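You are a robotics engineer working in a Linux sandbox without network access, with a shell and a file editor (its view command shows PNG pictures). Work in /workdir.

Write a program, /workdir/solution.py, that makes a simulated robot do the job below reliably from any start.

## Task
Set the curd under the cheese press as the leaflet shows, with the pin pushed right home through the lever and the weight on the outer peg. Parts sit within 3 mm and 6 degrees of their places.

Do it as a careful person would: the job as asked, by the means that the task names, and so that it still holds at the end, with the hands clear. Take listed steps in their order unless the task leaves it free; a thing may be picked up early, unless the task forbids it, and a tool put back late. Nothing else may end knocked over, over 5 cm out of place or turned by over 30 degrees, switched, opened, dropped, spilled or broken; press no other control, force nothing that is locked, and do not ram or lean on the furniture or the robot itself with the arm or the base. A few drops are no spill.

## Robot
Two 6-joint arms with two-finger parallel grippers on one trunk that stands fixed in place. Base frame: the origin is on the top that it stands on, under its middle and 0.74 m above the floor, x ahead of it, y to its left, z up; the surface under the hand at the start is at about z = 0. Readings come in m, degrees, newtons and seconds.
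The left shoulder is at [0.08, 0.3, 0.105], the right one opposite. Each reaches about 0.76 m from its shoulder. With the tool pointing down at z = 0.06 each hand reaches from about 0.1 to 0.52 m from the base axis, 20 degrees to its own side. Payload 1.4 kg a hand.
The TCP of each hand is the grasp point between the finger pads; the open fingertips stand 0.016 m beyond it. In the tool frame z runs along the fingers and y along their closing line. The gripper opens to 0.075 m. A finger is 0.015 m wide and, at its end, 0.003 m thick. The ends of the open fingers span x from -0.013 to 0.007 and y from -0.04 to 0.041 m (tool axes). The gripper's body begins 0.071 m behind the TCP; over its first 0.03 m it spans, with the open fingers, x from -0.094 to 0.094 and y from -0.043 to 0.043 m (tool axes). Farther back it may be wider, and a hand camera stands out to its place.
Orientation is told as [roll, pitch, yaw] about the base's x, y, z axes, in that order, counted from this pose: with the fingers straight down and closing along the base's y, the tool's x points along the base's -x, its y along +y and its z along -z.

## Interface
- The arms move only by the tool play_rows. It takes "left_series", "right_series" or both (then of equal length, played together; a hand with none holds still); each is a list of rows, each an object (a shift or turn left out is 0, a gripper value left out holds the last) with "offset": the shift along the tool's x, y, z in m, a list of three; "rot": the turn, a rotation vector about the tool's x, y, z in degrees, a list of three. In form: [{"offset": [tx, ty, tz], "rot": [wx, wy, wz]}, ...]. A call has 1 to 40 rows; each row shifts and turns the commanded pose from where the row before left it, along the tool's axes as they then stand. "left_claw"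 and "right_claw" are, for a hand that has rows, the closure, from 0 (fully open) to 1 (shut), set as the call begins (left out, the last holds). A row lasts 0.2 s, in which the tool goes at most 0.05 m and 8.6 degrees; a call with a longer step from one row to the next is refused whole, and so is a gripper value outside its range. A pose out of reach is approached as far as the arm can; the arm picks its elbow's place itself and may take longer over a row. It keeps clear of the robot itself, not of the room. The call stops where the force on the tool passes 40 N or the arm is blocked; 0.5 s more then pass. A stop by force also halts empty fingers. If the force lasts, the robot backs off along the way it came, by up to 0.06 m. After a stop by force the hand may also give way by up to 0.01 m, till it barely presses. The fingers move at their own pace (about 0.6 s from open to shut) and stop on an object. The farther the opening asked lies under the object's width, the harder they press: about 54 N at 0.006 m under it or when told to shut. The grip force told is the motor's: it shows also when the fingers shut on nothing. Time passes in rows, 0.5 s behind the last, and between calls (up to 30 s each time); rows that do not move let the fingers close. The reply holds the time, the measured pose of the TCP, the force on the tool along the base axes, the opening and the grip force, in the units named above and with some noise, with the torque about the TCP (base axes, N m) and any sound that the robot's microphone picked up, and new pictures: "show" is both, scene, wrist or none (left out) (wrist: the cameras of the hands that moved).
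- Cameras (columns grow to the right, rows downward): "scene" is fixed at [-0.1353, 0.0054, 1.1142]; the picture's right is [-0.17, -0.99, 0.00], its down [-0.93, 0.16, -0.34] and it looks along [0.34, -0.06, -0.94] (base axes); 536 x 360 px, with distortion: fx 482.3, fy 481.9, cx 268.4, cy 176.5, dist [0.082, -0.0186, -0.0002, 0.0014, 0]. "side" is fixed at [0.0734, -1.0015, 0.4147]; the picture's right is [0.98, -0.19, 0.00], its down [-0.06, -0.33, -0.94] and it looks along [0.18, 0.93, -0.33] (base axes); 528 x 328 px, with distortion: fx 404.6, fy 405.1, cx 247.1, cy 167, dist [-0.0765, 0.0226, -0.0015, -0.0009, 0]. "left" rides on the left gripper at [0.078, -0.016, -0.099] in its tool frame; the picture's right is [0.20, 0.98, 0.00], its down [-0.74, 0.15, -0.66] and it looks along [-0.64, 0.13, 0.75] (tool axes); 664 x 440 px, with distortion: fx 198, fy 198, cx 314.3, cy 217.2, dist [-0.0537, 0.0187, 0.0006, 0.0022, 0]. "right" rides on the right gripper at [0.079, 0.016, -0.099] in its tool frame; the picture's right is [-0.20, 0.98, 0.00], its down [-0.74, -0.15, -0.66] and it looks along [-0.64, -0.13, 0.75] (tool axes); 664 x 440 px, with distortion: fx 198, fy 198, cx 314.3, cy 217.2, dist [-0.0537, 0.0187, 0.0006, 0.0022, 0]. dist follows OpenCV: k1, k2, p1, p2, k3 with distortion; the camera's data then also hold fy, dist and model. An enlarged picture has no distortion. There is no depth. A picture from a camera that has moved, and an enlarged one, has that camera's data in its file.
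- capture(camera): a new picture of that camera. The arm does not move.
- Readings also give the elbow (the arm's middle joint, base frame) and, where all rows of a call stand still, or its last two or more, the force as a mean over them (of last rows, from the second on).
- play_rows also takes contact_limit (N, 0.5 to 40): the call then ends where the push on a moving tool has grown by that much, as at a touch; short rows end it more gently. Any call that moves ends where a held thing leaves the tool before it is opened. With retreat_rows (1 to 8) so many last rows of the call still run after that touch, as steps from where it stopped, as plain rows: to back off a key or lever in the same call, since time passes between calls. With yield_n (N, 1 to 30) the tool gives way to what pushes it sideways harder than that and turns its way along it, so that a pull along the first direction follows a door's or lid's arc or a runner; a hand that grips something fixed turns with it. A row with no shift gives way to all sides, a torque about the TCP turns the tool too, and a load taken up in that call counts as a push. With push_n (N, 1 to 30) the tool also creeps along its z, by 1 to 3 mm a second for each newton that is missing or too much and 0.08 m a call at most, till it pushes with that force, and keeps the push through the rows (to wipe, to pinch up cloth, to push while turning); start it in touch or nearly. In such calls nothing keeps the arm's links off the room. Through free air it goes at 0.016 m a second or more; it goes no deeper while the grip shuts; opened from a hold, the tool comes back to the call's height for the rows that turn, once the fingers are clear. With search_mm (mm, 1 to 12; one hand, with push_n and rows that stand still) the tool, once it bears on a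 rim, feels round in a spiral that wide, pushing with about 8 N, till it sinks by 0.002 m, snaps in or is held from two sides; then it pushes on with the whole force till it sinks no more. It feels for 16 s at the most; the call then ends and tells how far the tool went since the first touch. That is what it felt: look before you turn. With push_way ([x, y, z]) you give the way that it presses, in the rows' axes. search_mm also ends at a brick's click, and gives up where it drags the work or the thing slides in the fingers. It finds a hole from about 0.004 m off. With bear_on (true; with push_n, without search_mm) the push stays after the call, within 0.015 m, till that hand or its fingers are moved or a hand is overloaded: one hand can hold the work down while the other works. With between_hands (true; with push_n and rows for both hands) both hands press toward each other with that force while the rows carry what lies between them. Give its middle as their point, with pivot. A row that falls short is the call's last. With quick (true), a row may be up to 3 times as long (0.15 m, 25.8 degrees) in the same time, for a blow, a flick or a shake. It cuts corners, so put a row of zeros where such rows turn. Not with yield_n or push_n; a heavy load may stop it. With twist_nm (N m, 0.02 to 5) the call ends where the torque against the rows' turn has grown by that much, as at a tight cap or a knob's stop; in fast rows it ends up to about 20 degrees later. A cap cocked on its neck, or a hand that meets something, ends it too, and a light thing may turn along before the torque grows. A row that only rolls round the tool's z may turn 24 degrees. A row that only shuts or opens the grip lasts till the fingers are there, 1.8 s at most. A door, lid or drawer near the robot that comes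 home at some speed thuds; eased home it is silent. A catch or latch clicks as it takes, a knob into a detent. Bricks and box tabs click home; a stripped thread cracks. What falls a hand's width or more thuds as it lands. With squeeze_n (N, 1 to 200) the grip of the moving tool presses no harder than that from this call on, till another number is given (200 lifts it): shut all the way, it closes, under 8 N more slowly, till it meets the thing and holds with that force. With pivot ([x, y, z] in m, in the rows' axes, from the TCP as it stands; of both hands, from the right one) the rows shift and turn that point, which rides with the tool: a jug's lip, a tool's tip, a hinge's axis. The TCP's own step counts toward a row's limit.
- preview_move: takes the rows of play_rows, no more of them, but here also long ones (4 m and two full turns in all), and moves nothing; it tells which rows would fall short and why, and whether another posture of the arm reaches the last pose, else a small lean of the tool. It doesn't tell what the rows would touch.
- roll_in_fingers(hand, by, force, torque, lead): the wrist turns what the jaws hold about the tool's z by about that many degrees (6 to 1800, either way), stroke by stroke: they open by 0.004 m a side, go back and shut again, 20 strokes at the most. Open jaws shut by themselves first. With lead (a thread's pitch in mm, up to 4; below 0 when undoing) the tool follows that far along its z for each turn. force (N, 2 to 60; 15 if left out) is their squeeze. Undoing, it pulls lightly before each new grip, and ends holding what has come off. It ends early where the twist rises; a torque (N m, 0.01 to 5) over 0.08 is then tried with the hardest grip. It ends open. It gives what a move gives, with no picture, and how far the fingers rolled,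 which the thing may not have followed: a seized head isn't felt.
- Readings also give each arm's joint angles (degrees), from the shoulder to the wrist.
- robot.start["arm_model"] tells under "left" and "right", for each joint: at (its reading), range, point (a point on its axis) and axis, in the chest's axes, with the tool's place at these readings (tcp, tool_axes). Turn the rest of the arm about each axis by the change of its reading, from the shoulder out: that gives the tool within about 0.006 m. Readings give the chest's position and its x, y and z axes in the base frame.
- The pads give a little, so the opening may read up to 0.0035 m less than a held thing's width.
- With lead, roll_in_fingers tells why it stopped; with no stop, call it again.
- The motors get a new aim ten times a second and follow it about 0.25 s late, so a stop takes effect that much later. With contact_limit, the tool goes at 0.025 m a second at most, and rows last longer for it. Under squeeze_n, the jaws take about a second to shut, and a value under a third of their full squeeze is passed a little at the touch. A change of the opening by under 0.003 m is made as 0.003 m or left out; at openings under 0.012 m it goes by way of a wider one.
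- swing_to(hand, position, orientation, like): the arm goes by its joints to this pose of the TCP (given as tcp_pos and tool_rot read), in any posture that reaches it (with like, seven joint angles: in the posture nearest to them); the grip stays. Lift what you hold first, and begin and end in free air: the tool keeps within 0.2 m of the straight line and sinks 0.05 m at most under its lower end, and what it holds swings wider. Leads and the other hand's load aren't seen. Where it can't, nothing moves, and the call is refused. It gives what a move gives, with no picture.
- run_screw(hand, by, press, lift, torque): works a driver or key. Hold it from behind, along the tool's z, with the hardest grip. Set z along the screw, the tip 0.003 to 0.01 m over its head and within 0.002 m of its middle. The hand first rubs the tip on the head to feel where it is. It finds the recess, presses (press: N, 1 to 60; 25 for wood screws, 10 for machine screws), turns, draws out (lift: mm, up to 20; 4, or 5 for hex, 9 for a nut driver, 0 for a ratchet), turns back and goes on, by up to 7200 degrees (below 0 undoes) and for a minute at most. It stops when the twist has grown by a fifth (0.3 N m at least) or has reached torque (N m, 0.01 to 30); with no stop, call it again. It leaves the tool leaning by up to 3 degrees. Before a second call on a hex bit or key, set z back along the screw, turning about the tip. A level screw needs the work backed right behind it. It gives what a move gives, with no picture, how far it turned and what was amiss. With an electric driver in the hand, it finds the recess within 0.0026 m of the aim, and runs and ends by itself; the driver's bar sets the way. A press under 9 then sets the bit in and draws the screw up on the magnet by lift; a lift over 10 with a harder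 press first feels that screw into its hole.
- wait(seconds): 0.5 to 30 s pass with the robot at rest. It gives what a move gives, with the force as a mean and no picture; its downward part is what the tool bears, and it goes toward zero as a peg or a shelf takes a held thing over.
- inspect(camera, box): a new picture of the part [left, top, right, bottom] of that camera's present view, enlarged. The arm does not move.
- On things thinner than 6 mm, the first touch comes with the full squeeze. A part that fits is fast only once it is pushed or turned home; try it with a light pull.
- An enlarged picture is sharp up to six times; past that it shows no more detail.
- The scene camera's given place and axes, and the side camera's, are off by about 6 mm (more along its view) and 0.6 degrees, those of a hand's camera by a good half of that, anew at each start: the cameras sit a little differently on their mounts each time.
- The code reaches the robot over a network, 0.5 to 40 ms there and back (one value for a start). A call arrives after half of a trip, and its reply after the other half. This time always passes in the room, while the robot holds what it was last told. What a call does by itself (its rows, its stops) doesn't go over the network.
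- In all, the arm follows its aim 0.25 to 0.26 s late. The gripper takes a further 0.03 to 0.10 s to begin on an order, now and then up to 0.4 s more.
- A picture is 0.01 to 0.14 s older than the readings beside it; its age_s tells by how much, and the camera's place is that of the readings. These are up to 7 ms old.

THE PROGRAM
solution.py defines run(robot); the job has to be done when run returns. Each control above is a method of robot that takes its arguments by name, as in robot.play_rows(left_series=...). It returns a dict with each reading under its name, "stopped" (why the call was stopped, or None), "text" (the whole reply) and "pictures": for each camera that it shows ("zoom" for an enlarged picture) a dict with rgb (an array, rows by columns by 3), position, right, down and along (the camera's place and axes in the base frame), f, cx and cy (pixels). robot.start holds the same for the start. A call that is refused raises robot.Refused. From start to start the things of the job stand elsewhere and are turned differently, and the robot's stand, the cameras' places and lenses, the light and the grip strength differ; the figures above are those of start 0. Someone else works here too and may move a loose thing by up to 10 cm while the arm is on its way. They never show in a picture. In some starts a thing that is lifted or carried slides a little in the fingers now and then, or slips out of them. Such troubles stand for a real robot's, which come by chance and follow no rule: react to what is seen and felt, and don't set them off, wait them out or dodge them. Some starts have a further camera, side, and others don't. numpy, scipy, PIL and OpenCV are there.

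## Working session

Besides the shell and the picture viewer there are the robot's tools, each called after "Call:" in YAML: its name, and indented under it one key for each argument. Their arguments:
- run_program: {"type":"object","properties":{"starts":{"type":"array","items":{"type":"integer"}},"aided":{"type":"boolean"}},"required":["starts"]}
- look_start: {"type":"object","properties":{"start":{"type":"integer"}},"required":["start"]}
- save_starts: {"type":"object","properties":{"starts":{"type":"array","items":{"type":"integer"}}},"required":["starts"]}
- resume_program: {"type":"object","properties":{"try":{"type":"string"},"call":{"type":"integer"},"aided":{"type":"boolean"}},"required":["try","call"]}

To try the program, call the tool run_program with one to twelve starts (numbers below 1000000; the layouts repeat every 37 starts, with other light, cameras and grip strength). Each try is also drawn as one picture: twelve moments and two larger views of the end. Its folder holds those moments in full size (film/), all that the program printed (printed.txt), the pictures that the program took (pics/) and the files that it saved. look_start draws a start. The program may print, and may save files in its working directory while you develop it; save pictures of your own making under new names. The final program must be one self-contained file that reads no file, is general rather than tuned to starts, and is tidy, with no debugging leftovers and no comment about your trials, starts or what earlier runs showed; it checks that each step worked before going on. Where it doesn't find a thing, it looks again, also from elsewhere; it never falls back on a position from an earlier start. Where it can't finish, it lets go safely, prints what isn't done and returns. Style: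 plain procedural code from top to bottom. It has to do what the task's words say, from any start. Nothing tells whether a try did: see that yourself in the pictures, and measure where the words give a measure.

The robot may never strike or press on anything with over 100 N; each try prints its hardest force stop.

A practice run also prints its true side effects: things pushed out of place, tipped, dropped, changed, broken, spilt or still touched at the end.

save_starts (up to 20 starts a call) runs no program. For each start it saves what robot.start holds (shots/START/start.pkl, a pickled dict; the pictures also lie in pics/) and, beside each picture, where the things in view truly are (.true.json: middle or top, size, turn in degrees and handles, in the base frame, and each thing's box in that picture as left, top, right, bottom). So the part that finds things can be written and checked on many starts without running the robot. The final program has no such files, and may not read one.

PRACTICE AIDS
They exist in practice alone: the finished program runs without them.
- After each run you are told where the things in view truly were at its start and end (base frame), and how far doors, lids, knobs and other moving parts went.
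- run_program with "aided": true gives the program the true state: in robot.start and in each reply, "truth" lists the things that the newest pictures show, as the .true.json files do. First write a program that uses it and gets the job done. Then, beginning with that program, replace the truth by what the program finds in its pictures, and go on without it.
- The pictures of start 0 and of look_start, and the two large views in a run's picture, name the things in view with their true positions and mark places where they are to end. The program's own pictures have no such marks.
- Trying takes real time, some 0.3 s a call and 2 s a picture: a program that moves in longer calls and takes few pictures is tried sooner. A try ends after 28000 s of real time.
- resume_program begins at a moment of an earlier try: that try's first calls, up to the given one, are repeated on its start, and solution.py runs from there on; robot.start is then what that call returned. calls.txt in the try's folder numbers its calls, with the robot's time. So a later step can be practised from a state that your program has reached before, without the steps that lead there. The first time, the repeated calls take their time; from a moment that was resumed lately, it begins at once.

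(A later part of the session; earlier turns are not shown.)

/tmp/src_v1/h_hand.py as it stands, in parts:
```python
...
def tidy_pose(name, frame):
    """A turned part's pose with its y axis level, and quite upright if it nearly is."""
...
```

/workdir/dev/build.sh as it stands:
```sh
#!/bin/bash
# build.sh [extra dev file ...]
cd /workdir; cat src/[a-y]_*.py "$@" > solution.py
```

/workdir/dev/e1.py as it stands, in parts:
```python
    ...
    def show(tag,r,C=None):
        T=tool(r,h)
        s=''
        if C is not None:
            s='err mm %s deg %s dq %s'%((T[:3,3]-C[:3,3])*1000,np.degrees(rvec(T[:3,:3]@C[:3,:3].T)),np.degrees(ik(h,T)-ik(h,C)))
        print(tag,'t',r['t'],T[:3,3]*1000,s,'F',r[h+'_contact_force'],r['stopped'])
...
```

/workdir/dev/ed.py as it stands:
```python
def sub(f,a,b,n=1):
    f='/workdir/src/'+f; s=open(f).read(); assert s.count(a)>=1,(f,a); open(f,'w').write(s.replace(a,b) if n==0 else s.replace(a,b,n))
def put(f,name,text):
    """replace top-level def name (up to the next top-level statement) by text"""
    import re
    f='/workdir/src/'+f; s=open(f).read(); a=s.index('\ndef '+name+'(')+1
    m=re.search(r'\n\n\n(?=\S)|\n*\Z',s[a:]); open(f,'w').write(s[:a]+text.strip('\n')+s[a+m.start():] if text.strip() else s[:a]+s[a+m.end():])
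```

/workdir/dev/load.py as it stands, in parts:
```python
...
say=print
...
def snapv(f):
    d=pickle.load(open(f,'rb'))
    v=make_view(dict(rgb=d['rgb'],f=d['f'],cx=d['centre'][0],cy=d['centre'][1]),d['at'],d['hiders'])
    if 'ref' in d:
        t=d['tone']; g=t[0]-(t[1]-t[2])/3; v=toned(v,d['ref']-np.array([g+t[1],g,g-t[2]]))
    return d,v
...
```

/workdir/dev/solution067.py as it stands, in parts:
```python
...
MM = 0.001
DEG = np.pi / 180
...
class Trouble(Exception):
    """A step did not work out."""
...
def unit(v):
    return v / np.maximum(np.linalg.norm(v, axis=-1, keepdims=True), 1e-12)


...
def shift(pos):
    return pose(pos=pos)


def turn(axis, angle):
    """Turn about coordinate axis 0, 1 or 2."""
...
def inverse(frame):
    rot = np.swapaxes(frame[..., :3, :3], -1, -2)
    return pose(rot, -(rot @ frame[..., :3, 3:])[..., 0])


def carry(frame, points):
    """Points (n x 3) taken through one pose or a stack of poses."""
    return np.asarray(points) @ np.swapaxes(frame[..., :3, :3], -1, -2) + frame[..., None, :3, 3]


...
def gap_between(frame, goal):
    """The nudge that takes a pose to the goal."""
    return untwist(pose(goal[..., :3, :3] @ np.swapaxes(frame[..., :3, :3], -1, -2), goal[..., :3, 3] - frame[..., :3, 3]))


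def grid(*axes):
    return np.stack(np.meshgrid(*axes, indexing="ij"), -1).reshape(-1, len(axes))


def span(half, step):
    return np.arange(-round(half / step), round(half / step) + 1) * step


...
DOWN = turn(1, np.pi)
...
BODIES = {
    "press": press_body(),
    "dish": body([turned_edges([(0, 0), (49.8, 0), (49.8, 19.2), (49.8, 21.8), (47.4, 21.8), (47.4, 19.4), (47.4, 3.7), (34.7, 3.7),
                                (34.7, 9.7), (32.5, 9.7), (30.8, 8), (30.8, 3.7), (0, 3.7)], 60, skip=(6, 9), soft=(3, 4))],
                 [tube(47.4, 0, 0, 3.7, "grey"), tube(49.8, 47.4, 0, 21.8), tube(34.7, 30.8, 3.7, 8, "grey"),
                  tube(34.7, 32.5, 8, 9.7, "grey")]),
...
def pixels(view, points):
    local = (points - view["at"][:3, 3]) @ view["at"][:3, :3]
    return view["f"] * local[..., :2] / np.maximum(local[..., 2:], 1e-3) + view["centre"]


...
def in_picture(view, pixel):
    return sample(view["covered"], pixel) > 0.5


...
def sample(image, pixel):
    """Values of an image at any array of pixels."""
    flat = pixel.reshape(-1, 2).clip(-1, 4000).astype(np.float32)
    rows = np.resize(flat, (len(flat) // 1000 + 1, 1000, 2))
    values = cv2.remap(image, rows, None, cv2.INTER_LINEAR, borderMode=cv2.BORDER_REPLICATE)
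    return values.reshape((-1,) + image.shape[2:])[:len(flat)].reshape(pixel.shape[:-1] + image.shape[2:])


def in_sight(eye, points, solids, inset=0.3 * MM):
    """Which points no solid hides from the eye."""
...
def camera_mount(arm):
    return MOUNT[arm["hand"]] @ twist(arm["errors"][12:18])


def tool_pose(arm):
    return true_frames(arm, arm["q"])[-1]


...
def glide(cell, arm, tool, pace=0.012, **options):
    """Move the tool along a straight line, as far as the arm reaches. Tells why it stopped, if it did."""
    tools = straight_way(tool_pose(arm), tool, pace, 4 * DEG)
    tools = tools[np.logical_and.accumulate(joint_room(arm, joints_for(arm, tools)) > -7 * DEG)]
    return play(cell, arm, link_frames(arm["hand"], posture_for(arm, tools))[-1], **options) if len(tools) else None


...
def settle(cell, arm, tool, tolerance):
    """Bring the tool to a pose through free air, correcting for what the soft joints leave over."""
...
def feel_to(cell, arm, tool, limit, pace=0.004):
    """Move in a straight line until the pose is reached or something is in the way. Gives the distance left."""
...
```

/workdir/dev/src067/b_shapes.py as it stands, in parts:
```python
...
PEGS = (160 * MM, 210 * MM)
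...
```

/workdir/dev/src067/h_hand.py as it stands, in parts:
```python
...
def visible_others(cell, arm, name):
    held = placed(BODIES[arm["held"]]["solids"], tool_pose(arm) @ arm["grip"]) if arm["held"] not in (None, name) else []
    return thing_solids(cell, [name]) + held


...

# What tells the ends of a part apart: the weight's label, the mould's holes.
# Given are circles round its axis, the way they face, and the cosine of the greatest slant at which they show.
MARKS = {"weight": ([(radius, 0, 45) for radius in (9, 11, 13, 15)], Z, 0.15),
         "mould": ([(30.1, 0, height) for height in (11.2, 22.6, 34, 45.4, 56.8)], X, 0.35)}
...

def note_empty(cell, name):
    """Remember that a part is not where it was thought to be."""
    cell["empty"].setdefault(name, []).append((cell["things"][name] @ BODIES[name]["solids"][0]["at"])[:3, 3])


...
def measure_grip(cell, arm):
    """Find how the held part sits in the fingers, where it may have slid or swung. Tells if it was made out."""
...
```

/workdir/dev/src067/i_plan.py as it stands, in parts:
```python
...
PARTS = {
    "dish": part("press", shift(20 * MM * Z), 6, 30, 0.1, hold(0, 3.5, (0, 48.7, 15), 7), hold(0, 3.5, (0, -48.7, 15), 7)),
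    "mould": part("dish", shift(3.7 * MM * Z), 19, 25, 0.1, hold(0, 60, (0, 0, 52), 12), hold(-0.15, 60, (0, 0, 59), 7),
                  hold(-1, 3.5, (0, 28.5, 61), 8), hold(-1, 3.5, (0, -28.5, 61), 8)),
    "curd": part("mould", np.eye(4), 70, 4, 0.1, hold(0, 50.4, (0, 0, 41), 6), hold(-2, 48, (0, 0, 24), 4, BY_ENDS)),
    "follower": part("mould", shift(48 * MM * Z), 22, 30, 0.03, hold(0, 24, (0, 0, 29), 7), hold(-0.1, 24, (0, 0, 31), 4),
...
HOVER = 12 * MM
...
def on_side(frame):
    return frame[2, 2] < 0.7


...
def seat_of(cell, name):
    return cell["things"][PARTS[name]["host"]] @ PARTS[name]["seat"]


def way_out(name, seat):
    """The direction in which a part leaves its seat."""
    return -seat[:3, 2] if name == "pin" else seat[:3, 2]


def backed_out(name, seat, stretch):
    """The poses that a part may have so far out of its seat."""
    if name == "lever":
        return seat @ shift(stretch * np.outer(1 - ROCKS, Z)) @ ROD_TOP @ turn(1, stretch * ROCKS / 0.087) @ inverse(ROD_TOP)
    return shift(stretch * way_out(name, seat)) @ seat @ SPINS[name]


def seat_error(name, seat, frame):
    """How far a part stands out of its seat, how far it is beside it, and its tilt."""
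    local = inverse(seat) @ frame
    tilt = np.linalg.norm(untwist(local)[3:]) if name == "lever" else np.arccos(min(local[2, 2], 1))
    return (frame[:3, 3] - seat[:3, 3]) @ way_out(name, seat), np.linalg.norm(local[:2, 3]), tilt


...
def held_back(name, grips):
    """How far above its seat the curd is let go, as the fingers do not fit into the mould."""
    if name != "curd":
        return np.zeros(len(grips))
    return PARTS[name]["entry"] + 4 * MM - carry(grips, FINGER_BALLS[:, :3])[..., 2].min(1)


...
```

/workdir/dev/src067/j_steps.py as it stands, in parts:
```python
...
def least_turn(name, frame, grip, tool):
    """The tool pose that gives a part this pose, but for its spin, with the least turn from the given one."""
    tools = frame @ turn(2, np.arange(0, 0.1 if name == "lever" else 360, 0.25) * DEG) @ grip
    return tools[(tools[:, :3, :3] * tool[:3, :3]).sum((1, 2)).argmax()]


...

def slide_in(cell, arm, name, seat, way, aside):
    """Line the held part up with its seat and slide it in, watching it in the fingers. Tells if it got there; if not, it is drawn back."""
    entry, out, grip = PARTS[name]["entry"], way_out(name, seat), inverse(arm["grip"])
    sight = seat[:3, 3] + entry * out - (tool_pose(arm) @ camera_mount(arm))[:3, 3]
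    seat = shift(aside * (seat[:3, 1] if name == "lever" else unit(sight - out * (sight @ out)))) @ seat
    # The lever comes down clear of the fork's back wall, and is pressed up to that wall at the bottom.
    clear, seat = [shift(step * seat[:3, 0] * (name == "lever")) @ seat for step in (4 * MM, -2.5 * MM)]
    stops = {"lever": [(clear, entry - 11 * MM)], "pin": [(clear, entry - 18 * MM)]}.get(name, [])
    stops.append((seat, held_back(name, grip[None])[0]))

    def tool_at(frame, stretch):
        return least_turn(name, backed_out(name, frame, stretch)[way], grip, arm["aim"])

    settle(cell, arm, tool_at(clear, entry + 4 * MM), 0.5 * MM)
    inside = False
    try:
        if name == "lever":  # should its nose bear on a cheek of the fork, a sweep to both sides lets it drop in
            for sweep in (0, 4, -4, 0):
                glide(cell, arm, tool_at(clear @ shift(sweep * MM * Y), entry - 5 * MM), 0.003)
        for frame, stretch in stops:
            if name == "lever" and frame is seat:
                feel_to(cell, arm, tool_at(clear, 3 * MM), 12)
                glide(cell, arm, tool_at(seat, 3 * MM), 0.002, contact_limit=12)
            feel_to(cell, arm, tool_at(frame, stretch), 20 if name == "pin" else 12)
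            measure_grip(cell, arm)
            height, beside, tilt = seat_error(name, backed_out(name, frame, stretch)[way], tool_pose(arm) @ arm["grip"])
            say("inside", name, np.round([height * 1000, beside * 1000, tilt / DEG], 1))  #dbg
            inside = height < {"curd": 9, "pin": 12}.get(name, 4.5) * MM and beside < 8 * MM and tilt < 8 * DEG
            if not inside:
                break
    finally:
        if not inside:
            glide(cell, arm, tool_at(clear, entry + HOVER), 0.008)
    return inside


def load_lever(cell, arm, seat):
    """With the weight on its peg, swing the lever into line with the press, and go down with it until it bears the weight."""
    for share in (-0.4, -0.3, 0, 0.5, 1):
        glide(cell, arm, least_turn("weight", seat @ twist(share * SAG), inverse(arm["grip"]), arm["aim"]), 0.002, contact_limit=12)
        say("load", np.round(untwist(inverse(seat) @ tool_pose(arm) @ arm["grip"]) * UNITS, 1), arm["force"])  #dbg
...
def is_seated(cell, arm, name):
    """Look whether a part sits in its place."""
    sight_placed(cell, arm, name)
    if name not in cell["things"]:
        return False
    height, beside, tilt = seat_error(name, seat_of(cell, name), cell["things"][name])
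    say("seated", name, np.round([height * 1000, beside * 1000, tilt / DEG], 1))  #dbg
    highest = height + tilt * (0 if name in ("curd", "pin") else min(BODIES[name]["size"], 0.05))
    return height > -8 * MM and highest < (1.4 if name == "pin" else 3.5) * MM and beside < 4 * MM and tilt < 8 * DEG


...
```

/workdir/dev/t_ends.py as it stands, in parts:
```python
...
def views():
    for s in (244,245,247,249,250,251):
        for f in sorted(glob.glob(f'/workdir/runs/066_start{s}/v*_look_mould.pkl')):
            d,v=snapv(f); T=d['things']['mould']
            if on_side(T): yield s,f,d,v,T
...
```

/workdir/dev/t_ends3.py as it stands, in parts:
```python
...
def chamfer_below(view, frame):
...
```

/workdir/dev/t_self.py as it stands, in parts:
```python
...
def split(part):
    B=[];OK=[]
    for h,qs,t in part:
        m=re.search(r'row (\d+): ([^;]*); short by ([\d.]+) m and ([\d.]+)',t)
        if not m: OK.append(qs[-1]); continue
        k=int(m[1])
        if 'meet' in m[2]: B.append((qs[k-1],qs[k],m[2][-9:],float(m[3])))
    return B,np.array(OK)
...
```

```bash
cd /workdir/dev; cat > t_ends4.py <<'E'
from t_ends3 import *
ref={244:14,245:-73,247:-100,249:155}; D=[]
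for s,f,d,v,T in views():
    if s==245 and int(f.split('/')[-1][1:4])<43: continue
    yaw=np.degrees(np.arctan2(T[1,2],T[0,2])); ref.setdefault(s,yaw+180); sign=np.sign(np.cos((yaw-ref[s])*DEG))
    g,m,k,sc,p,e=chamfer_below(v,T); sl=np.degrees(np.arctan2(e[2]-0.035,np.hypot(*e[:2])-0.03))
    D.append((s,abs(sl),sc,p[::int(sign)]))
z=span(40,0.1)
for lo,hi in ((33.5,33.5),(33.2,33.6),(33.4,33.8),(33.6,34),(33.8,34.2),(33,34)):
    for a,b in ((0,50),(50,65),(65,90)):
        x=np.array([(lambda u,w:(u-w)/(u+w+0.05))(p[(-z>=lo-.01)&(-z<=hi+.01)].mean(),p[(z>=lo-.01)&(z<=hi+.01)].mean()) for s,sl,sc,p in D if a<=sl<b])
        print(lo,hi,(a,b),len(x),f'{x.mean():.2f} {x.std():.2f}',np.sort(x)[:5],end=' | ')
    print()
E
python t_ends4.py; sed -n '/^def viewpoints/,/^def /p' ../src/*.py | head -24; grep -n "MARKS" ../src/*.py; cat ed.py
```

```text
33.5 33.5 (0, 50) 66 0.20 0.18 [-0.28 -0.19 -0.06 -0.03 -0.01] | 33.5 33.5 (50, 65) 3 -0.23 0.07 [-0.3  -0.26 -0.13] | 33.5 33.5 (65, 90) 12 0.15 0.25 [-0.24 -0.23 -0.04 -0.02  0.04] | 
33.2 33.6 (0, 50) 66 0.18 0.15 [-0.26 -0.16 -0.03 -0.02  0.01] | 33.2 33.6 (50, 65) 3 -0.22 0.10 [-0.3  -0.28 -0.08] | 33.2 33.6 (65, 90) 12 0.13 0.26 [-0.27 -0.25 -0.07 -0.06 -0.  ] | 
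33.4 33.8 (0, 50) 66 0.31 0.19 [-0.19 -0.17  0.02  0.06  0.06] | 33.4 33.8 (50, 65) 3 -0.15 0.05 [-0.2  -0.17 -0.09] | 33.4 33.8 (65, 90) 12 0.17 0.23 [-0.18 -0.16 -0.    0.03  0.05] | 
33.6 34 (0, 50) 66 0.46 0.19 [-0.11  0.01  0.09  0.13  0.14] | 33.6 34 (50, 65) 3 -0.02 0.04 [-0.07 -0.01  0.02] | 33.6 34 (65, 90) 12 0.20 0.20 [-0.08 -0.05  0.05  0.07  0.1 ] | 
33.8 34.2 (0, 50) 66 0.56 0.19 [-0.07  0.07  0.18  0.21  0.23] | 33.8 34.2 (50, 65) 3 0.11 0.05 [0.05 0.11 0.16] | 33.8 34.2 (65, 90) 12 0.22 0.18 [0.   0.04 0.05 0.1  0.14] | 
33 34 (0, 50) 66 0.33 0.17 [-0.12 -0.11  0.05  0.09  0.1 ] | 33 34 (50, 65) 3 -0.08 0.06 [-0.14 -0.11  0.01] | 33 34 (65, 90) 12 0.16 0.24 [-0.18 -0.17 -0.04  0.01  0.02] | 
def viewpoints(cell, arm, name, frame):
    """Two postures, unlike each other, from which the hand's camera sees a part well."""
    middle, near = middle_of(name, frame), 0.12 + 0.6 * BODIES[name]["size"]
    options = lookouts(cell, arm, middle, near, near + 0.12)[:60]
    eyes = (true_frames(arm, options)[-1] @ camera_mount(arm))[:, :3, 3]
    shown = np.array([in_sight(eye, carry(frame, BODIES[name]["skin"]), thing_solids(cell, [name])).mean() for eye in eyes])
    end_on = (unit(eyes - middle) @ frame[:3, :3]) ** 2
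    aspect = end_on[:, 2] * (1 - end_on[:, 2]) if name == "weight" else 1 - end_on @ ((0.9, 0, 0.4) if name == "lever" else (0, 0, 0.7))
    worth = shown * aspect / (1 + 0.5 * joint_distance(options, arm["q"]))
    for _ in range(min(2, len(options))):
        best = worth.argmax()
        yield options[best]
        worth *= np.where(np.linalg.norm(eyes - eyes[best], axis=1) < 0.08, 0.3, 1)


def calibrate(cell, arm):
../src/h_hand.py:155:MARKS = {"weight": ([(radius, 0, 45) for radius in (9, 11, 13, 15)], Z, 0.15),
../src/h_hand.py:162:    circles, normal, least = MARKS[name]
../src/h_hand.py:209:    if there and cell["sure"] and name in MARKS:
../src/j_steps.py:9:    if name == "lever" or (name in MARKS and on_side(cell["things"][name])):
def sub(f,a,b,n=1):
    f='/workdir/src/'+f; s=open(f).read(); assert s.count(a)>=1,(f,a); open(f,'w').write(s.replace(a,b) if n==0 else s.replace(a,b,n))
def put(f,name,text):
    """replace top-level def name (up to the next top-level statement) by text"""
    import re
    f='/workdir/src/'+f; s=open(f).read(); a=s.index('\ndef '+name+'(')+1
    m=re.search(r'\n\n\n(?=\S)|\n*\Z',s[a:]); open(f,'w').write(s[:a]+text.strip('\n')+s[a+m.start():] if text.strip() else s[:a]+s[a+m.end():])
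```

```bash
cd /workdir/dev; python - <<'E'
from ed import *
s=open('/workdir/src/h_hand.py').read()
a=s.index("# What tells the ends of a part apart"); b=s.index("def note_empty")
s=s[:a]+'''def label_shown(view, frame, others):
    """How much more than a plain surface the picture varies where the weight's label should show."""
    eye, normal = view["at"][:3, 3], frame[:3, 2]
    points = carry(frame @ turn(2, np.arange(360) * DEG), grid((9, 11, 13, 15), [0], [45]) * MM)
    pixel, facing = pixels(view, points), unit(eye - points) @ normal
    fine, coarse = [uniform_filter1d(sample(view["tone"], pixel)[..., 0], size, axis=0, mode="wrap") for size in (3, 21)]
    free = in_sight(eye, (points + MM * normal).reshape(-1, 3), others + view["hiders"], -2 * MM).reshape(facing.shape)
    beyond_plain = np.clip(5 * (facing - 0.15), 0, 1) * abs(fine - coarse) - np.clip(5 * (facing - 0.35), 0, 1) * 0.024
    return (free * in_picture(view, pixel) * beyond_plain).mean()


def chamfer_shown(view, frame):
    """From -1 to 1, how clearly the mould's outer chamfer shows at its foot and not at its top. Its rows of holes serve as a ruler."""
    eye, heights = (inverse(frame) @ view["at"])[:3, 3], span(42, 0.1)
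    spins = frame @ turn(2, np.arctan2(eye[1], eye[0]) + span(35, 1) * DEG)
    wall = sample(view["tone"], pixels(view, carry(spins, grid([30.1], [0], 35 + heights) * MM)))[..., 0]
    holes, steps = abs(wall - uniform_filter1d(wall, 21, axis=0)).mean(0), np.median(abs(np.gradient(wall, 0.1, axis=1)), axis=0)
    middles, scales = grid(span(2.5, 0.1), 1 + span(0.04, 0.004)).T[..., None]
    best = np.interp(middles + scales * grid(span(22.6, 11.3), span(1, 0.2)).sum(1), heights, holes).mean(1).argmax()
    foot, top = [np.interp(middles[best] + scales[best] * (end + span(0.2, 0.1)), heights, steps).mean() for end in (-34, 34)]
    return (foot - top) / (foot + top + 0.05)


ALIKE_AT_BOTH_ENDS = ("mould", "weight")


def check_ends(cell, arm, name, view):
    """Make sure that a part whose outline is the same at both ends is not taken for the wrong way round."""
    frame, middle, others = cell["things"][name], BODIES[name]["middle"], visible_others(cell, arm, name)
    other_way = frame @ shift(middle) @ DOWN @ shift(-middle)
    if name == "mould":
        say("ends", name, on_side(frame), round(chamfer_shown(view, frame), 2))  #dbg
        wrong = on_side(frame) and chamfer_shown(view, frame) < -0.15
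    else:
        say("ends", name, round(label_shown(view, frame, others), 4), round(label_shown(view, other_way, others), 4))  #dbg
        wrong = label_shown(view, other_way, others) > label_shown(view, frame, others) + (0.004 if on_side(frame) else 0.012)
    if wrong:
        cell["things"][name] = tidy_pose(name, other_way)
        raise Trouble(f"the {name} lies the other way round")


'''+s[b:]
s=s.replace("name in MARKS","name in ALIKE_AT_BOTH_ENDS")
open('/workdir/src/h_hand.py','w').write(s)
sub('j_steps.py',"name in MARKS","name in ALIKE_AT_BOTH_ENDS")
put('j_steps.py','slide_in','''
def slide_in(cell, arm, name, seat, way, aside):
    """Line the held part up with its seat and slide it in, watching it in the fingers. Tells if it got there; if not, it is drawn back."""
    entry, out, grip = PARTS[name]["entry"], way_out(name, seat), inverse(arm["grip"])
    sight = seat[:3, 3] + entry * out - (tool_pose(arm) @ camera_mount(arm))[:3, 3]
    seat = shift(aside * (seat[:3, 1] if name == "lever" else unit(sight - out * (sight @ out)))) @ seat
    # The lever comes down clear of the fork's back wall, and is pressed up to that wall at the bottom.
    clear, pressed = [shift(step * seat[:3, 0] * (name == "lever")) @ seat for step in (4 * MM, -2.5 * MM)]
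    stops = {"lever": [(clear, entry - 11 * MM)], "pin": [(clear, entry - 18 * MM)]}.get(name, [])
    stops.append((pressed, held_back(name, grip[None])[0]))

    def tool_at(frame, stretch):
        return least_turn(name, backed_out(name, frame, stretch)[way], grip, arm["aim"])

    settle(cell, arm, tool_at(clear, entry + 4 * MM), 0.5 * MM)
    passed = []
    try:
        if name == "lever":  # should its nose bear on a cheek of the fork, a sweep to both sides lets it drop in
            for sweep in (0, 4, -4, 0):
                glide(cell, arm, tool_at(clear @ shift(sweep * MM * Y), entry - 5 * MM), 0.003)
        for frame, stretch in stops:
            if name == "lever" and passed:
                feel_to(cell, arm, tool_at(clear, 3 * MM), 12)
                glide(cell, arm, tool_at(pressed, 3 * MM), 0.002, contact_limit=12)
            feel_to(cell, arm, tool_at(frame, stretch), 20 if name == "pin" else 12)
            measure_grip(cell, arm)
            height, beside, tilt = seat_error(name, backed_out(name, frame, stretch)[way], tool_pose(arm) @ arm["grip"])
            say("inside", name, np.round([height * 1000, beside * 1000, tilt / DEG], 1))  #dbg
            if not (height < {"curd": 9, "pin": 12}.get(name, 4.5) * MM and beside < 8 * MM and tilt < 8 * DEG):
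                break
            passed.append((frame, stretch))
    finally:
        for frame, stretch in passed + [(clear, entry + HOVER)] if len(passed) < len(stops) else []:
            glide(cell, arm, tool_at(frame, stretch), 0.008)
    if name == "pin" and len(passed) == 1:
        cell["doubted"] = cell["fitted"].pop()
        raise Trouble("the pin passes the fork's cheek but not the lever, which has to be set anew")
    if name == "lever" and len(passed) == 2:  # it is bedded down, so that it does not drop and bounce off the wall when let go
        glide(cell, arm, shift(-3 * MM * Z) @ tool_at(seat, 0), 0.002, contact_limit=8)
        say("bedded", np.round(gap_between(seat, tool_pose(arm) @ arm["grip"]) * UNITS, 1), arm["force"])  #dbg
    return len(passed) == len(stops)
''')
sub('j_steps.py','''    return height > -8 * MM and highest <''','''    if name == "lever" and (inverse(seat_of(cell, name)) @ cell["things"][name])[0, 3] > 2.3 * MM:  # the pin would miss its hole
        return False
    return height > -8 * MM and highest <''')
E
./go.sh; cat > t_ends5.py <<'E'
from t_ends import *
print(np.round([chamfer_shown(v,T) for s,f,d,v,T in views()][:40],2))
for f in sorted(glob.glob('/workdir/runs/066_start24[4-6]/v*_look_weight.pkl'))[:8]:
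    d,v=snapv(f); print(round(label_shown(v,d['things']['weight'],[]),4),end=' ')
E
python t_ends5.py; grep -h "^ends weight" ../runs/066_start244/log.txt | head -5; grep -n "def choose_move" -A42 ../src/i_plan.py | grep -v dbg
```

```text
[ 0.72 -0.66 -0.17 -0.49 -0.82 -0.53 -0.31 -0.8  -0.1   0.83  0.21  0.16 -0.81  0.83  0.71  0.53 -0.86  0.77  0.21  0.14 -0.75  0.75  0.37  0.6   0.72  0.11 -0.78 -0.57
  0.55  0.05 -0.73 -0.    0.74 -0.73  0.73  0.55  0.69  0.47  0.3   0.04]
0.0288 0.0328 0.0322 0.0349 0.0351 0.0382 0.0064 0.0019 ends weight 0.03 0.0
ends weight 0.0335 0.0
ends weight 0.033 0.0
ends weight 0.036 0.0
238:def choose_move(cell, name, later):
239-    """The arm that is to take a part, and a spot to set it down at if it is better taken from there to its seat.
240-
241-    Later is the cell as it will be at the part's turn.
242-    """
243-    grips, widths, merits = usable_holds(name)
244-    arms, frame = ready_arms(cell), cell["things"][name]
245-
246-    def taking(state, at):
247-        return np.array([on_table_ratings(state, arm, name, at, grips, widths)[0].max(1) for arm in arms])
248-
249-    seating = np.array([seat_ratings(later, arm, name, grips, widths)[0].max(1) for arm in arms]) + merits
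250-    now = taking(cell, frame)
251-    direct = ((now if later is cell else taking(later, frame)) + seating).max(1)
252-    best = direct.max() + 1.5 + cell["relays"], arms[(direct - [0.3 * parked(arm) for arm in arms]).argmax()], None
253-    between = 0.22 * X + np.mean([SHOULDER[arms[ratings.max(1).argmax()]["hand"]] for ratings in (now, seating)], axis=0) * (1, 1, 0)
254-    righting = seating
255-    for lies, count, cost in ((steady_lies(name), 90, 0), (side_lies(name, frame), 40, 2)):
256-        if lies and best[0] < 5 - cost and now.max() > -np.inf:
257-            onward = righting
258-            for tried, spot in enumerate(free_spots(later, name, lies, between)[:count]):
259-                there = taking(later, spot)
260-                first, second = (now + there + merits + bearing(name, spot, widths)).max(1), (there + onward).max()
261-                righting = np.maximum(righting, np.minimum(there + merits - 2, second))
262-                rating = min(first.max() + 0.5, max(second, -5 - 10 * np.linalg.norm(spot[:3, 3] - between))) - cost
263-                if rating > best[0]:
264-                    best = rating, arms[first.argmax()], spot
265-                if best[0] > 5.5 - 0.04 * tried:
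266-                    break
268-    return (None, None) if best[0] == -np.inf else best[1:]
269-
270-
```

```bash
cd /workdir/dev; python - <<'E'
from ed import *
sub('j_steps.py',"shift(-3 * MM * Z) @ tool_at(seat, 0)","shift(-3 * MM * Z) @ tool_at(seat @ shift(-MM * X), 0)")
E
cat > x_lev2.py <<'E'
_let_go, _is_seated = let_go, is_seated
OFF = {"n": 0, "blind": BLIND}
def let_go(cell, arm):
    if arm["held"] == "lever" and tool_pose(arm)[2, 3] > 0.12 and OFF["n"] == 0:
        OFF["n"] = 1
        tool = shift(5.5 * MM * seat_of(cell, "lever")[:3, 0] + MM * Z) @ tool_pose(arm)
        for _ in range(3): glide(cell, arm, tool, 0.002)
        say("FORCED OFF")
    _let_go(cell, arm)
def is_seated(cell, arm, name):
    ok = _is_seated(cell, arm, name)
    if name == "lever" and OFF["blind"] and OFF["n"] == 1:
        OFF["n"] = 2
        return True
    return ok
E
cd ..; echo "BLIND=True" > /tmp/b.py; dev/build.sh /tmp/b.py dev/x_lev2.py; echo "RESUME='068_start302/cp398*'" >> solution.py; ls runs/068_start302/cp*
```

```text
runs/068_start302/cp057_dish.pkl
runs/068_start302/cp098_mould.pkl
runs/068_start302/cp140_curd.pkl
runs/068_start302/cp180_follower.pkl
runs/068_start302/cp222_rod.pkl
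runs/068_start302/cp282_rod.pkl
runs/068_start302/cp331_rod.pkl
runs/068_start302/cp370_pin.pkl
runs/068_start302/cp398_lever.pkl
runs/068_start302/cp449_pin.pkl
runs/068_start302/cp498_weight.pkl
```

Call:
resume_program:
  try: "068_start302"
  call: 396
  aided: true

```text
start 302: the program ran to its end; ended at 3856 s after 1276 calls; force stops 3, the hardest at 54 N; side effects: cheese pin on the floor; picture: runs/073_start302/film.png
truly, at the start (base frame, m): whey dish middle [0.449, 0.037, 0.011], turned -89.0 degrees; cheese mould middle [0.13, 0.085, 0.035], turned 124.0 degrees; cheese curd middle [0.357, 0.29, 0.031], turned -113.0 degrees; wooden follower middle [0.128, -0.117, 0.018], turned 20.0 degrees; push rod middle [0.498, -0.229, 0.022], turned 50.0 degrees; press lever middle [0.426, -0.384, 0.035], turned -87.0 degrees; pivot pin middle [0.271, -0.228, 0.01], turned 117.0 degrees; iron weight middle [0.258, -0.461, 0.023], turned -45.0 degrees; curd slate middle [0.377, 0.308, 0.004], turned -119.0 degrees; pin rest middle [0.35, -0.275, 0.014], turned -90.0 degrees; lever rest middle [0.442, -0.398, 0.007], turned -83.0 degrees; rod rest middle [0.255, -0.365, 0.01], turned -90.0 degrees; ripening cheese middle [0.65, -0.415, 0.034], turned -90.0 degrees; ripening cheese middle [0.65, -0.49, 0.034], turned -90.0 degrees; ripening slats middle [0.65, -0.49, 0.007], turned -90.0 degrees; leaflet middle [0.643, 0.052, 0.133], turned -88.0 degrees
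truly, at the end (base frame, m): whey dish middle [0.3, -0.035, 0.031], turned -57.0 degrees; cheese mould middle [0.3, -0.035, 0.059], turned 109.0 degrees; cheese curd middle [0.298, -0.035, 0.048], turned -158.0 degrees; wooden follower middle [0.3, -0.035, 0.09], turned -10.0 degrees; push rod middle [0.3, -0.035, 0.116], turned 138.0 degrees; press lever middle [0.299, -0.053, 0.158], turned -90.0 degrees; pivot pin middle [-1.4, 0.405, -0.73], turned -30.0 degrees; iron weight middle [0.258, -0.461, 0.023], turned -45.0 degrees
Trouble: the pin is not where it was
Trouble: the pin passes the fork's cheek but not the lever, which has to be set anew
Trouble: stopped in row 10 (right hand): the force on the tool passed its limit at 54 N (the readings are from after the stop); the commanded pose is now the measured one
Trouble: stopped in row 8 (right hand): the force on the tool passed its limit at 54 N (the readings are from after the stop); the commanded pose is now the measured one
Trouble: stopped in row 9 (right hand): the force on the tool passed its limit at 42 N (the readings are from after the stop); the commanded pose is now the measured one
Trouble: stopped in row 3 (right hand): the held thing left the tool; the commanded pose is now the measured one
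Trouble: the pin is nowhere to be seen
Trouble: the pin is nowhere to be seen
Trouble: the pin is nowhere to be seen
Trouble: the pin is nowhere to be seen
Trouble: the pin is nowhere to be seen
Trouble: the pin is nowhere to be seen
Trouble: the pin is nowhere to be seen
Trouble: the pin is nowhere to be seen
Trouble: the pin is nowhere to be seen
Trouble: the pin is nowhere to be seen
Trouble: the pin is nowhere to be seen
Not done: pin, weight
```

```bash
cd /workdir; cp dev/solution067.py solution.py; d=$(ls -d runs/*start302 | tail -1); sed -n 393,400p runs/068_start302/calls.txt; grep -v "^\[v\|^settle\|^grip\|^press" $d/log.txt | awk '/inside lever/{p=1} p' | grep -v "TRUE \(cheese\|wooden\|whey\|push\|iron\)" | cut -c1-130 | head -90
```

```text
393 907.3 s play_rows
394 907.3 s inspect
395 908.5 s play_rows
396 909.9 s play_rows
397 911.0 s play_rows
398 912.8 s play_rows
399 919.1 s play_rows
400 923.0 s play_rows
inside lever [-0.   0.3  0.2]
TRUE press lever [301, -58, 163] 1
feel [-0.6  0.4 -0.8 -0.4 -0.2 -0.1] [-1.9 -2.6 -2.4]
TRUE press lever [300, -52, 162] 0
TRUE press lever [300, -52, 161] 0
feel [ 0.4  0.7 -1.   0.1 -0.1  0.2] [ 0.3 -0.1  0.1]
inside lever [1.3 0.6 0.3]
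TRUE press lever [300, -52, 158] 0
bedded [-0.6  2.1 -0.7  0.5 -0.1  0.1] [-2.5 -4.1 -3.9]
TRUE press lever [300, -52, 159] 0
TRUE press lever [299, -59, 159] 0
TRUE press lever [300, -58, 161] 0
FORCED OFF
TRUE press lever [300, -59, 158] 0
placed lever True 0.68 [ 5.   0.2 -1.2  0.  -0.3 -0.6]
seated lever [-1.2  5.   0.7]
===== pin
choose pin [-inf 5.35] 6.85 right None
checkpoint 448 pin
plan right 5.35 65 [ -5.   7. 128.  58. -10.  34.] vetoes 0
TRUE ripening cheese [650, -415, 34] 0
TRUE ripening cheese [650, -490, 34] 0
TRUE ripening cheese [650, -415, 34] 0
TRUE ripening cheese [650, -490, 34] 0
TRUE ripening cheese [650, -415, 34] 0
TRUE ripening cheese [650, -490, 34] 0
look pin 0.01 [ 0.5 12.4 14.  -0.  -0.   0.1] [ 221.2 -231.6   23.7]
TRUE ripening cheese [650, -415, 34] 0
TRUE ripening cheese [650, -490, 34] 0
  leaning pin 0 0.0
search near pin 0
TROUBLE the pin is not where it was 
===== pin
TRUE ripening cheese [650, -415, 34] 0
TRUE ripening cheese [650, -490, 34] 0
TEXT 456 play_rows ["right hand out of reach, approached as far as the arm can: row 7 (row 7: the arm can't take that pose from th
survey {'leaflet': 0.89, 'cheeses': 0.71, 'dish': 0.9, 'curd': 0.93, 'lever': 0.78, 'follower': 0.89, 'pin': 0.56, 'slate': 0.95, 
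choose pin [ -inf -3.49] 3.89 right [ 461. -215.   10.  -91.   52.   91.]
checkpoint 466 pin
TEXT 467 play_rows ["right hand out of reach, approached as far as the arm can: row 8 (row 8: the arm can't take that pose from th
TEXT 468 play_rows ["right hand out of reach, approached as far as the arm can: row 2 (row 2: the arm can't take that pose from th
TRUE ripening cheese [650, -415, 34] 0
TRUE ripening cheese [650, -490, 34] 0
plan right 3.39 76 [-41.  58.  51.  58. -25. 112.] vetoes 0
TRUE ripening cheese [650, -565, 34] 0
TRUE ripening cheese [650, -490, 34] 0
TRUE ripening cheese [650, -415, 34] 0
TRUE ripening cheese [650, -565, 34] 0
TRUE ripening cheese [650, -490, 34] 0
TRUE ripening cheese [650, -415, 34] 0
TRUE ripening cheese [650, -565, 34] 0
TRUE ripening cheese [650, -490, 34] 0
TRUE ripening cheese [650, -415, 34] 0
look pin 0.64 [ 1.1 -6.3  7.7 -0.5 -1.   7. ] [ 561.9 -580.5   15.4]
plan right 3.42 61 [-30.  52.  54.  45. -19. -63.] vetoes 0
TRUE ripening cheese [650, -565, 34] 0
TRUE ripening cheese [650, -490, 34] 0
TRUE ripening cheese [650, -415, 34] 0
TRUE ripening cheese [650, -565, 34] 0
TRUE ripening cheese [650, -490, 34] 0
TRUE ripening cheese [650, -415, 34] 0
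TRUE ripening cheese [650, -565, 34] 0
TRUE ripening cheese [650, -490, 34] 0
TRUE ripening cheese [650, -415, 34] 0
look pin 0.76 [ 0.9  3.8 -6.9 -0.1  0.6 -1.6] [ 562.6 -576.3    8.7]
plan right 1.71 75 [-37.  48.  68.  41. -12. 110.] vetoes 0
TRUE ripening cheese [650, -565, 34] 0
TRUE ripening cheese [650, -490, 34] 0
TRUE ripening cheese [650, -415, 34] 0
TRUE ripening cheese [650, -565, 34] 0
TRUE ripening cheese [650, -490, 34] 0
TRUE ripening cheese [650, -415, 34] 0
TRUE ripening cheese [650, -565, 34] 0
TRUE ripening cheese [650, -490, 34] 0
TRUE ripening cheese [650, -415, 34] 0
look pin 0.83 [-1.5 -1.8 -0.8  0.   0.  -0.3] [ 561.  -578.1    7.9]
plan right 2.61 75 [-37.  48.  68.  41. -12. 110.] vetoes 0
TRUE ripening cheese [650, -565, 34] 0
TRUE ripening cheese [650, -490, 34] 0
TRUE ripening cheese [650, -415, 34] 0
TRUE ripening cheese [650, -565, 34] 0
TRUE ripening cheese [650, -490, 34] 0
TRUE ripening cheese [650, -415, 34] 0
TRUE ripening cheese [650, -565, 34] 0
TRUE ripening cheese [650, -490, 34] 0
TRUE ripening cheese [650, -415, 34] 0
look pin 0.83 [ 0.5  0.7 -0.4 -0.2  0.2  0.1] [ 561.5 -577.4    7.5]
plan right 2.65 75 [-37.  48.  68.  41. -11. 110.] vetoes 0
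TRUE ripening cheese [650, -565, 34] 0
TRUE ripening cheese [650, -490, 34] 0
```

```bash
cd /workdir; d=runs/073_start302; grep -n "TRUE pivot pin" $d/log.txt | head -4; grep -n "TRUE pivot pin" runs/068_start302/log.txt | sed -n '1,40p' | tail -14 | cut -c1-50 | tr '\n' ';'; echo; n=$(grep -n "^inside pin" $d/log.txt | head -1 | cut -d: -f1); sed -n "$((n-14)),$((n+62))p" $d/log.txt | grep -v "^\[v\|TRUE \(cheese\|wooden\|whey\|push\|iron\|ripen\)" | cut -c1-210
```

```text
12:TRUE pivot pin [321, -351, 123] 43
27:TRUE pivot pin [429, -415, 91] 12
31:TRUE pivot pin [540, -511, 10] 180
35:TRUE pivot pin [543, -516, 10] 144
725:TRUE pivot pin [233, 54, 150] 54;730:TRUE pivot pin [242, 54, 149] 54;731:TRUE pivot pin [242, 55, 151] 54;732:TRUE pivot pin [242, 56, 152] 55;733:TRUE pivot pin [242, 55, 151] 55;734:TRUE pivot pin [242, 54, 150] 54;736:TRUE pivot pin [261, 54, 150] 54;738:TRUE pivot pin [265, 55, 150] 54;743:TRUE pivot pin [292, 55, 150] 54;749:TRUE pivot pin [293, 55, 149] 53;754:TRUE pivot pin [293, 55, 150] 53;756:TRUE pivot pin [293, 55, 149] 50;827:TRUE pivot pin [292, 55, 149] 57;844:TRUE pivot pin [292, 55, 150] 58;
grip pin 0.78 0.78 [-0.   0.   0.1  0.   0.1 -0. ] 0.0185
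TRUE pivot pin [243, 54, 151] 138
TRUE pivot pin [244, 56, 152] 138
TRUE pivot pin [243, 56, 150] 138
TRUE pivot pin [243, 54, 149] 138
settle [ 0.49  0.36  1.56  0.33 -0.09  0.1 ] 4
TRUE pivot pin [260, 55, 150] 138
feel [ 3.5  0.8  0.3  0.1 -0.6  0.1] [-2.3  2.7  2.3]
feel [ 2.9  1.1  1.   0.1 -0.8 -0.1] [-5.8 -0.5  1.4]
grip pin 0.74 0.71 [-0.1 -0.  -0.   0.   0.5 -0. ] 0.0185
inside pin [3.1 1.5 0.4]
TRUE press lever [301, -59, 158] 0
TRUE pivot pin [260, 55, 147] 138
feel [26.8  1.8  7.1  0.8 -7.6 -2.6] [-16.5  -6.    0.2]
TRUE pivot pin [260, 55, 146] 138
feel [24.4  2.6 10.3  1.2 -6.6 -2.7] [-19.5   0.2   4.2]
grip pin 0.41 0.49 [-2.1 -0.3 -0.5  0.  10.  -0.3] 0.0185
inside pin [27.6  9.7  3.6]
TRUE pivot pin [260, 56, 149] 138
TROUBLE the pin passes the fork's cheek but not the lever, which has to be set anew 
plan right 1.95 17 [ 80.  15. 109.  51.  -0. -59.] vetoes 0
TRUE pivot pin [260, 58, 146] 146
TEXT 563 play_rows ['stops so far: 1, the hardest at 54 N', 'stopped in row 10 (right hand): the force on the tool passed its limit at 54 N (the readings are from after the stop); the commanded pose is now the 
TROUBLE stopped in row 10 (right hand): the force on the tool passed its limit at 54 N (the readings are from after the stop); the commanded pose is now the measured one 
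TEXT 564 play_rows ['stops so far: 1, the hardest at 54 N']
plan right 2.55 2 [ 79.  29.  89.  57.  -0. -40.] vetoes 0
TRUE pivot pin [259, 58, 146] 146
TEXT 567 play_rows ['stops so far: 2, the hardest at 54 N', 'stopped in row 8 (right hand): the force on the tool passed its limit at 54 N (the readings are from after the stop); the commanded pose is now the m
TROUBLE stopped in row 8 (right hand): the force on the tool passed its limit at 54 N (the readings are from after the stop); the commanded pose is now the measured one 
TEXT 568 play_rows ['stops so far: 2, the hardest at 54 N']
TRUE pivot pin [257, 55, 154] 171
TEXT 569 play_rows ['stops so far: 3, the hardest at 54 N', 'stopped in row 9 (right hand): the force on the tool passed its limit at 42 N (the readings are from after the stop); the commanded pose is now the m
TROUBLE stopped in row 9 (right hand): the force on the tool passed its limit at 42 N (the readings are from after the stop); the commanded pose is now the measured one 
TRUE pivot pin [251, -101, 191] 131
TEXT 570 play_rows ['stops so far: 3, the hardest at 54 N']
press 0.87 [ 0.5 -1.6 -0.1 -0.   0.1 -0.3]
placed rod True 0.83 [-0.5 -1.  -1.1  0.2  0.4 -0. ]
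seated rod [-1.1  1.1  0.4]
===== lever
choose weight [-inf 5.82] 8.32 right None
choose lever [5.1  5.04] 7.6 right None
checkpoint 572 lever
TRUE pivot pin [-316, -85, -635] 129
TEXT 573 play_rows ['heard: thud, thud', 'stops so far: 3, the hardest at 54 N', 'stopped in row 3 (right hand): the held thing left the tool; the commanded pose is now the measured one']
TROUBLE stopped in row 3 (right hand): the held thing left the tool; the commanded pose is now the measured one 
TRUE pivot pin [-901, 114, -730] 32
TEXT 574 play_rows ['stops so far: 3, the hardest at 54 N']
TRUE pivot pin [-907, 117, -730] 8
press 0.79 [-0.4  0.4 -0.4  0.1  0.2  0.1]
TRUE pivot pin [-927, 129, -730] 140
placed rod True 0.86 [-0.1 -2.2  0.   0.9  0.1  0. ]
seated rod [0.  2.2 0.9]
===== lever
choose weight [-inf 5.82] 8.32 right None
choose lever [5.1  5.04] 7.6 right None
checkpoint 576 lever
TRUE pivot pin [-1399, 404, -730] 14
TEXT 577 play_rows ['stops so far: 3, the hardest at 54 N']
TRUE pivot pin [-1400, 405, -730] 20
TEXT 578 play_rows ['stops so far: 3, the hardest at 54 N']
look lever 0.63 [ 2.9 -5.9 -2.  -0.4  0.  -1.2] [301.3 -58.1 157.2]
plan right 5.04 97 [ 41.   1.  97.  57. -21. -42.] vetoes 0
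TEXT 582 play_rows ['stops so far: 3, the hardest at 54 N']
TEXT 583 play_rows ['stops so far: 3, the hardest at 54 N']
look lever 0.56 [-2.3  0.7  0.9  1.   0.8  1.2] [301.3 -57.5 156.3]
```

```bash
cd /workdir; sed -n '/^def rate_routes/,/^def /p' src/i_plan.py | grep -v dbg; grep -n '"lever": body' -A5 src/b_shapes.py | cut -c1-170; grep -n "def way_out" -A4 src/i_plan.py; grep -n "def make_way" -A8 src/*.py | cut -c1-150; grep -n "PUSHES\|push_pin" src/*.py | cut -c1-120
```

```text
def rate_routes(cell, arm, name, routes, able, gaps):
    """How comfortable it is for the arm to pass through each route of tool poses (grips x spins); -inf if it cannot."""
    scores = np.full(able.shape, -np.inf)
    q = joints_for(arm, routes[able])
    room = joint_room(arm, q).min(-1)
    reached = room > -5 * DEG
    able[able] = reached
    if able.any():
        q, room, tools = q[reached], room[reached], routes[able][:, 0]
        other = cell["arms"][HANDS[arm["hand"] == "left"]]
        solids = TRUNK + cell["walls"] + arm_solids(dict(other, q=LEANING_BACK[-1])) + thing_solids(cell, [name])
        frames = true_frames(arm, q.reshape(-1, 6))
        pairs = finger_pair(np.repeat(gaps[able.nonzero()[0]], q.shape[1]))
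        own = np.minimum(own_clearance(frames, pairs), own_clearance(frames, PALM_BALLS)) + 8 * MM
        rest = np.min([link_clearance(frames, solids), ball_clearance(frames[-1], PALM_BALLS, solids), own], axis=0)
        fingers, rest = [values.reshape(len(q), -1).min(1) for values in (ball_clearance(frames[-1], pairs, solids, 0.01), rest)]
        ease = np.minimum(room / (15 * DEG), 1) + np.minimum(fingers / (5 * MM), 1) + np.minimum(rest / 0.025, 1)
        strain = abs(q[:, 0, 4:] * (0.15, 0.08)).sum(1) + 0.3 * abs(np.arccos(-tools[:, 2, 2].clip(-1, 1)) - 20 * DEG)
        strain += 3 * (np.linalg.norm(tools[:, :3, 3] - SHOULDER[arm["hand"]], axis=1) - 0.42).clip(0)
        for shunned, reach, cost in arm["shunned"]:
            strain += np.where(miss(tools, shunned) < reach, cost, 0)
        tight = (room < 4 * DEG) | (fingers < 0.8 * MM) | (rest < 7 * MM)
        scores[able] = np.where((fingers > -1.5 * MM) & (rest > 2 * MM), ease - strain - 2 * tight + 25 * room.clip(None, 0), -np.inf)
    return scores


def on_table_ratings(cell, arm, name, frame, grips, widths):
91:def way_out(name, seat):
92-    """The direction in which a part leaves its seat."""
93-    return -seat[:3, 2] if name == "pin" else seat[:3, 2]
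94-
95-
src/e_motion.py:158:def make_way(cell, arm):
src/e_motion.py-159-    for other in cell["arms"].values():
src/e_motion.py-160-        if other is not arm:
src/e_motion.py-161-            park(cell, other)
src/e_motion.py-162-
src/e_motion.py-163-
src/e_motion.py-164-def glide(cell, arm, tool, pace=0.012, **options):
src/e_motion.py-165-    """Move the tool along a straight line, as far as the arm reaches. Tells why it stopped, if it did."""
src/e_motion.py-166-    tools = straight_way(tool_pose(arm), tool, pace, 4 * DEG)
src/i_plan.py:40:PUSHES = shift(-20 * MM * Z) @ turn(1, span(60, 15) * DEG) @ shift(np.array([-1, 0, -16]) * MM)
src/j_steps.py:223:def push_pin(cell, arm, force):
src/j_steps.py:226:    out, tools = way_out("pin", seat), seat @ SPINS["pin"] @ PUSHES[:, None]
src/j_steps.py:306:        push_pin(cell, arm, 35)
src/j_steps.py:318:            push_pin(cell, arm, 20)
```

```bash
cd /workdir/dev; grep -n -i "lever" ../src/b_shapes.py | cut -c1-170; python - <<'E'
from load import *
s=BODIES['lever']['skin']; print(s.min(0)*1000,s.max(0)*1000, PEGS)
E
```

```text
150:    """Origin on the table under the ring's middle; x runs along the lever, away from the post."""
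171:def lever_body():
219:    "lever": lever_body(),
226:    "lever rest": blocks_body([((-86, -25, 0), (-74, 25, 14)), ((74, -25, 0), (86, 25, 14)), ((-74, -9, 0), (74, 9, 6))], "white"),
[-15. -15. -11.] [229.7  15.   28. ] (0.16, 0.21)
```

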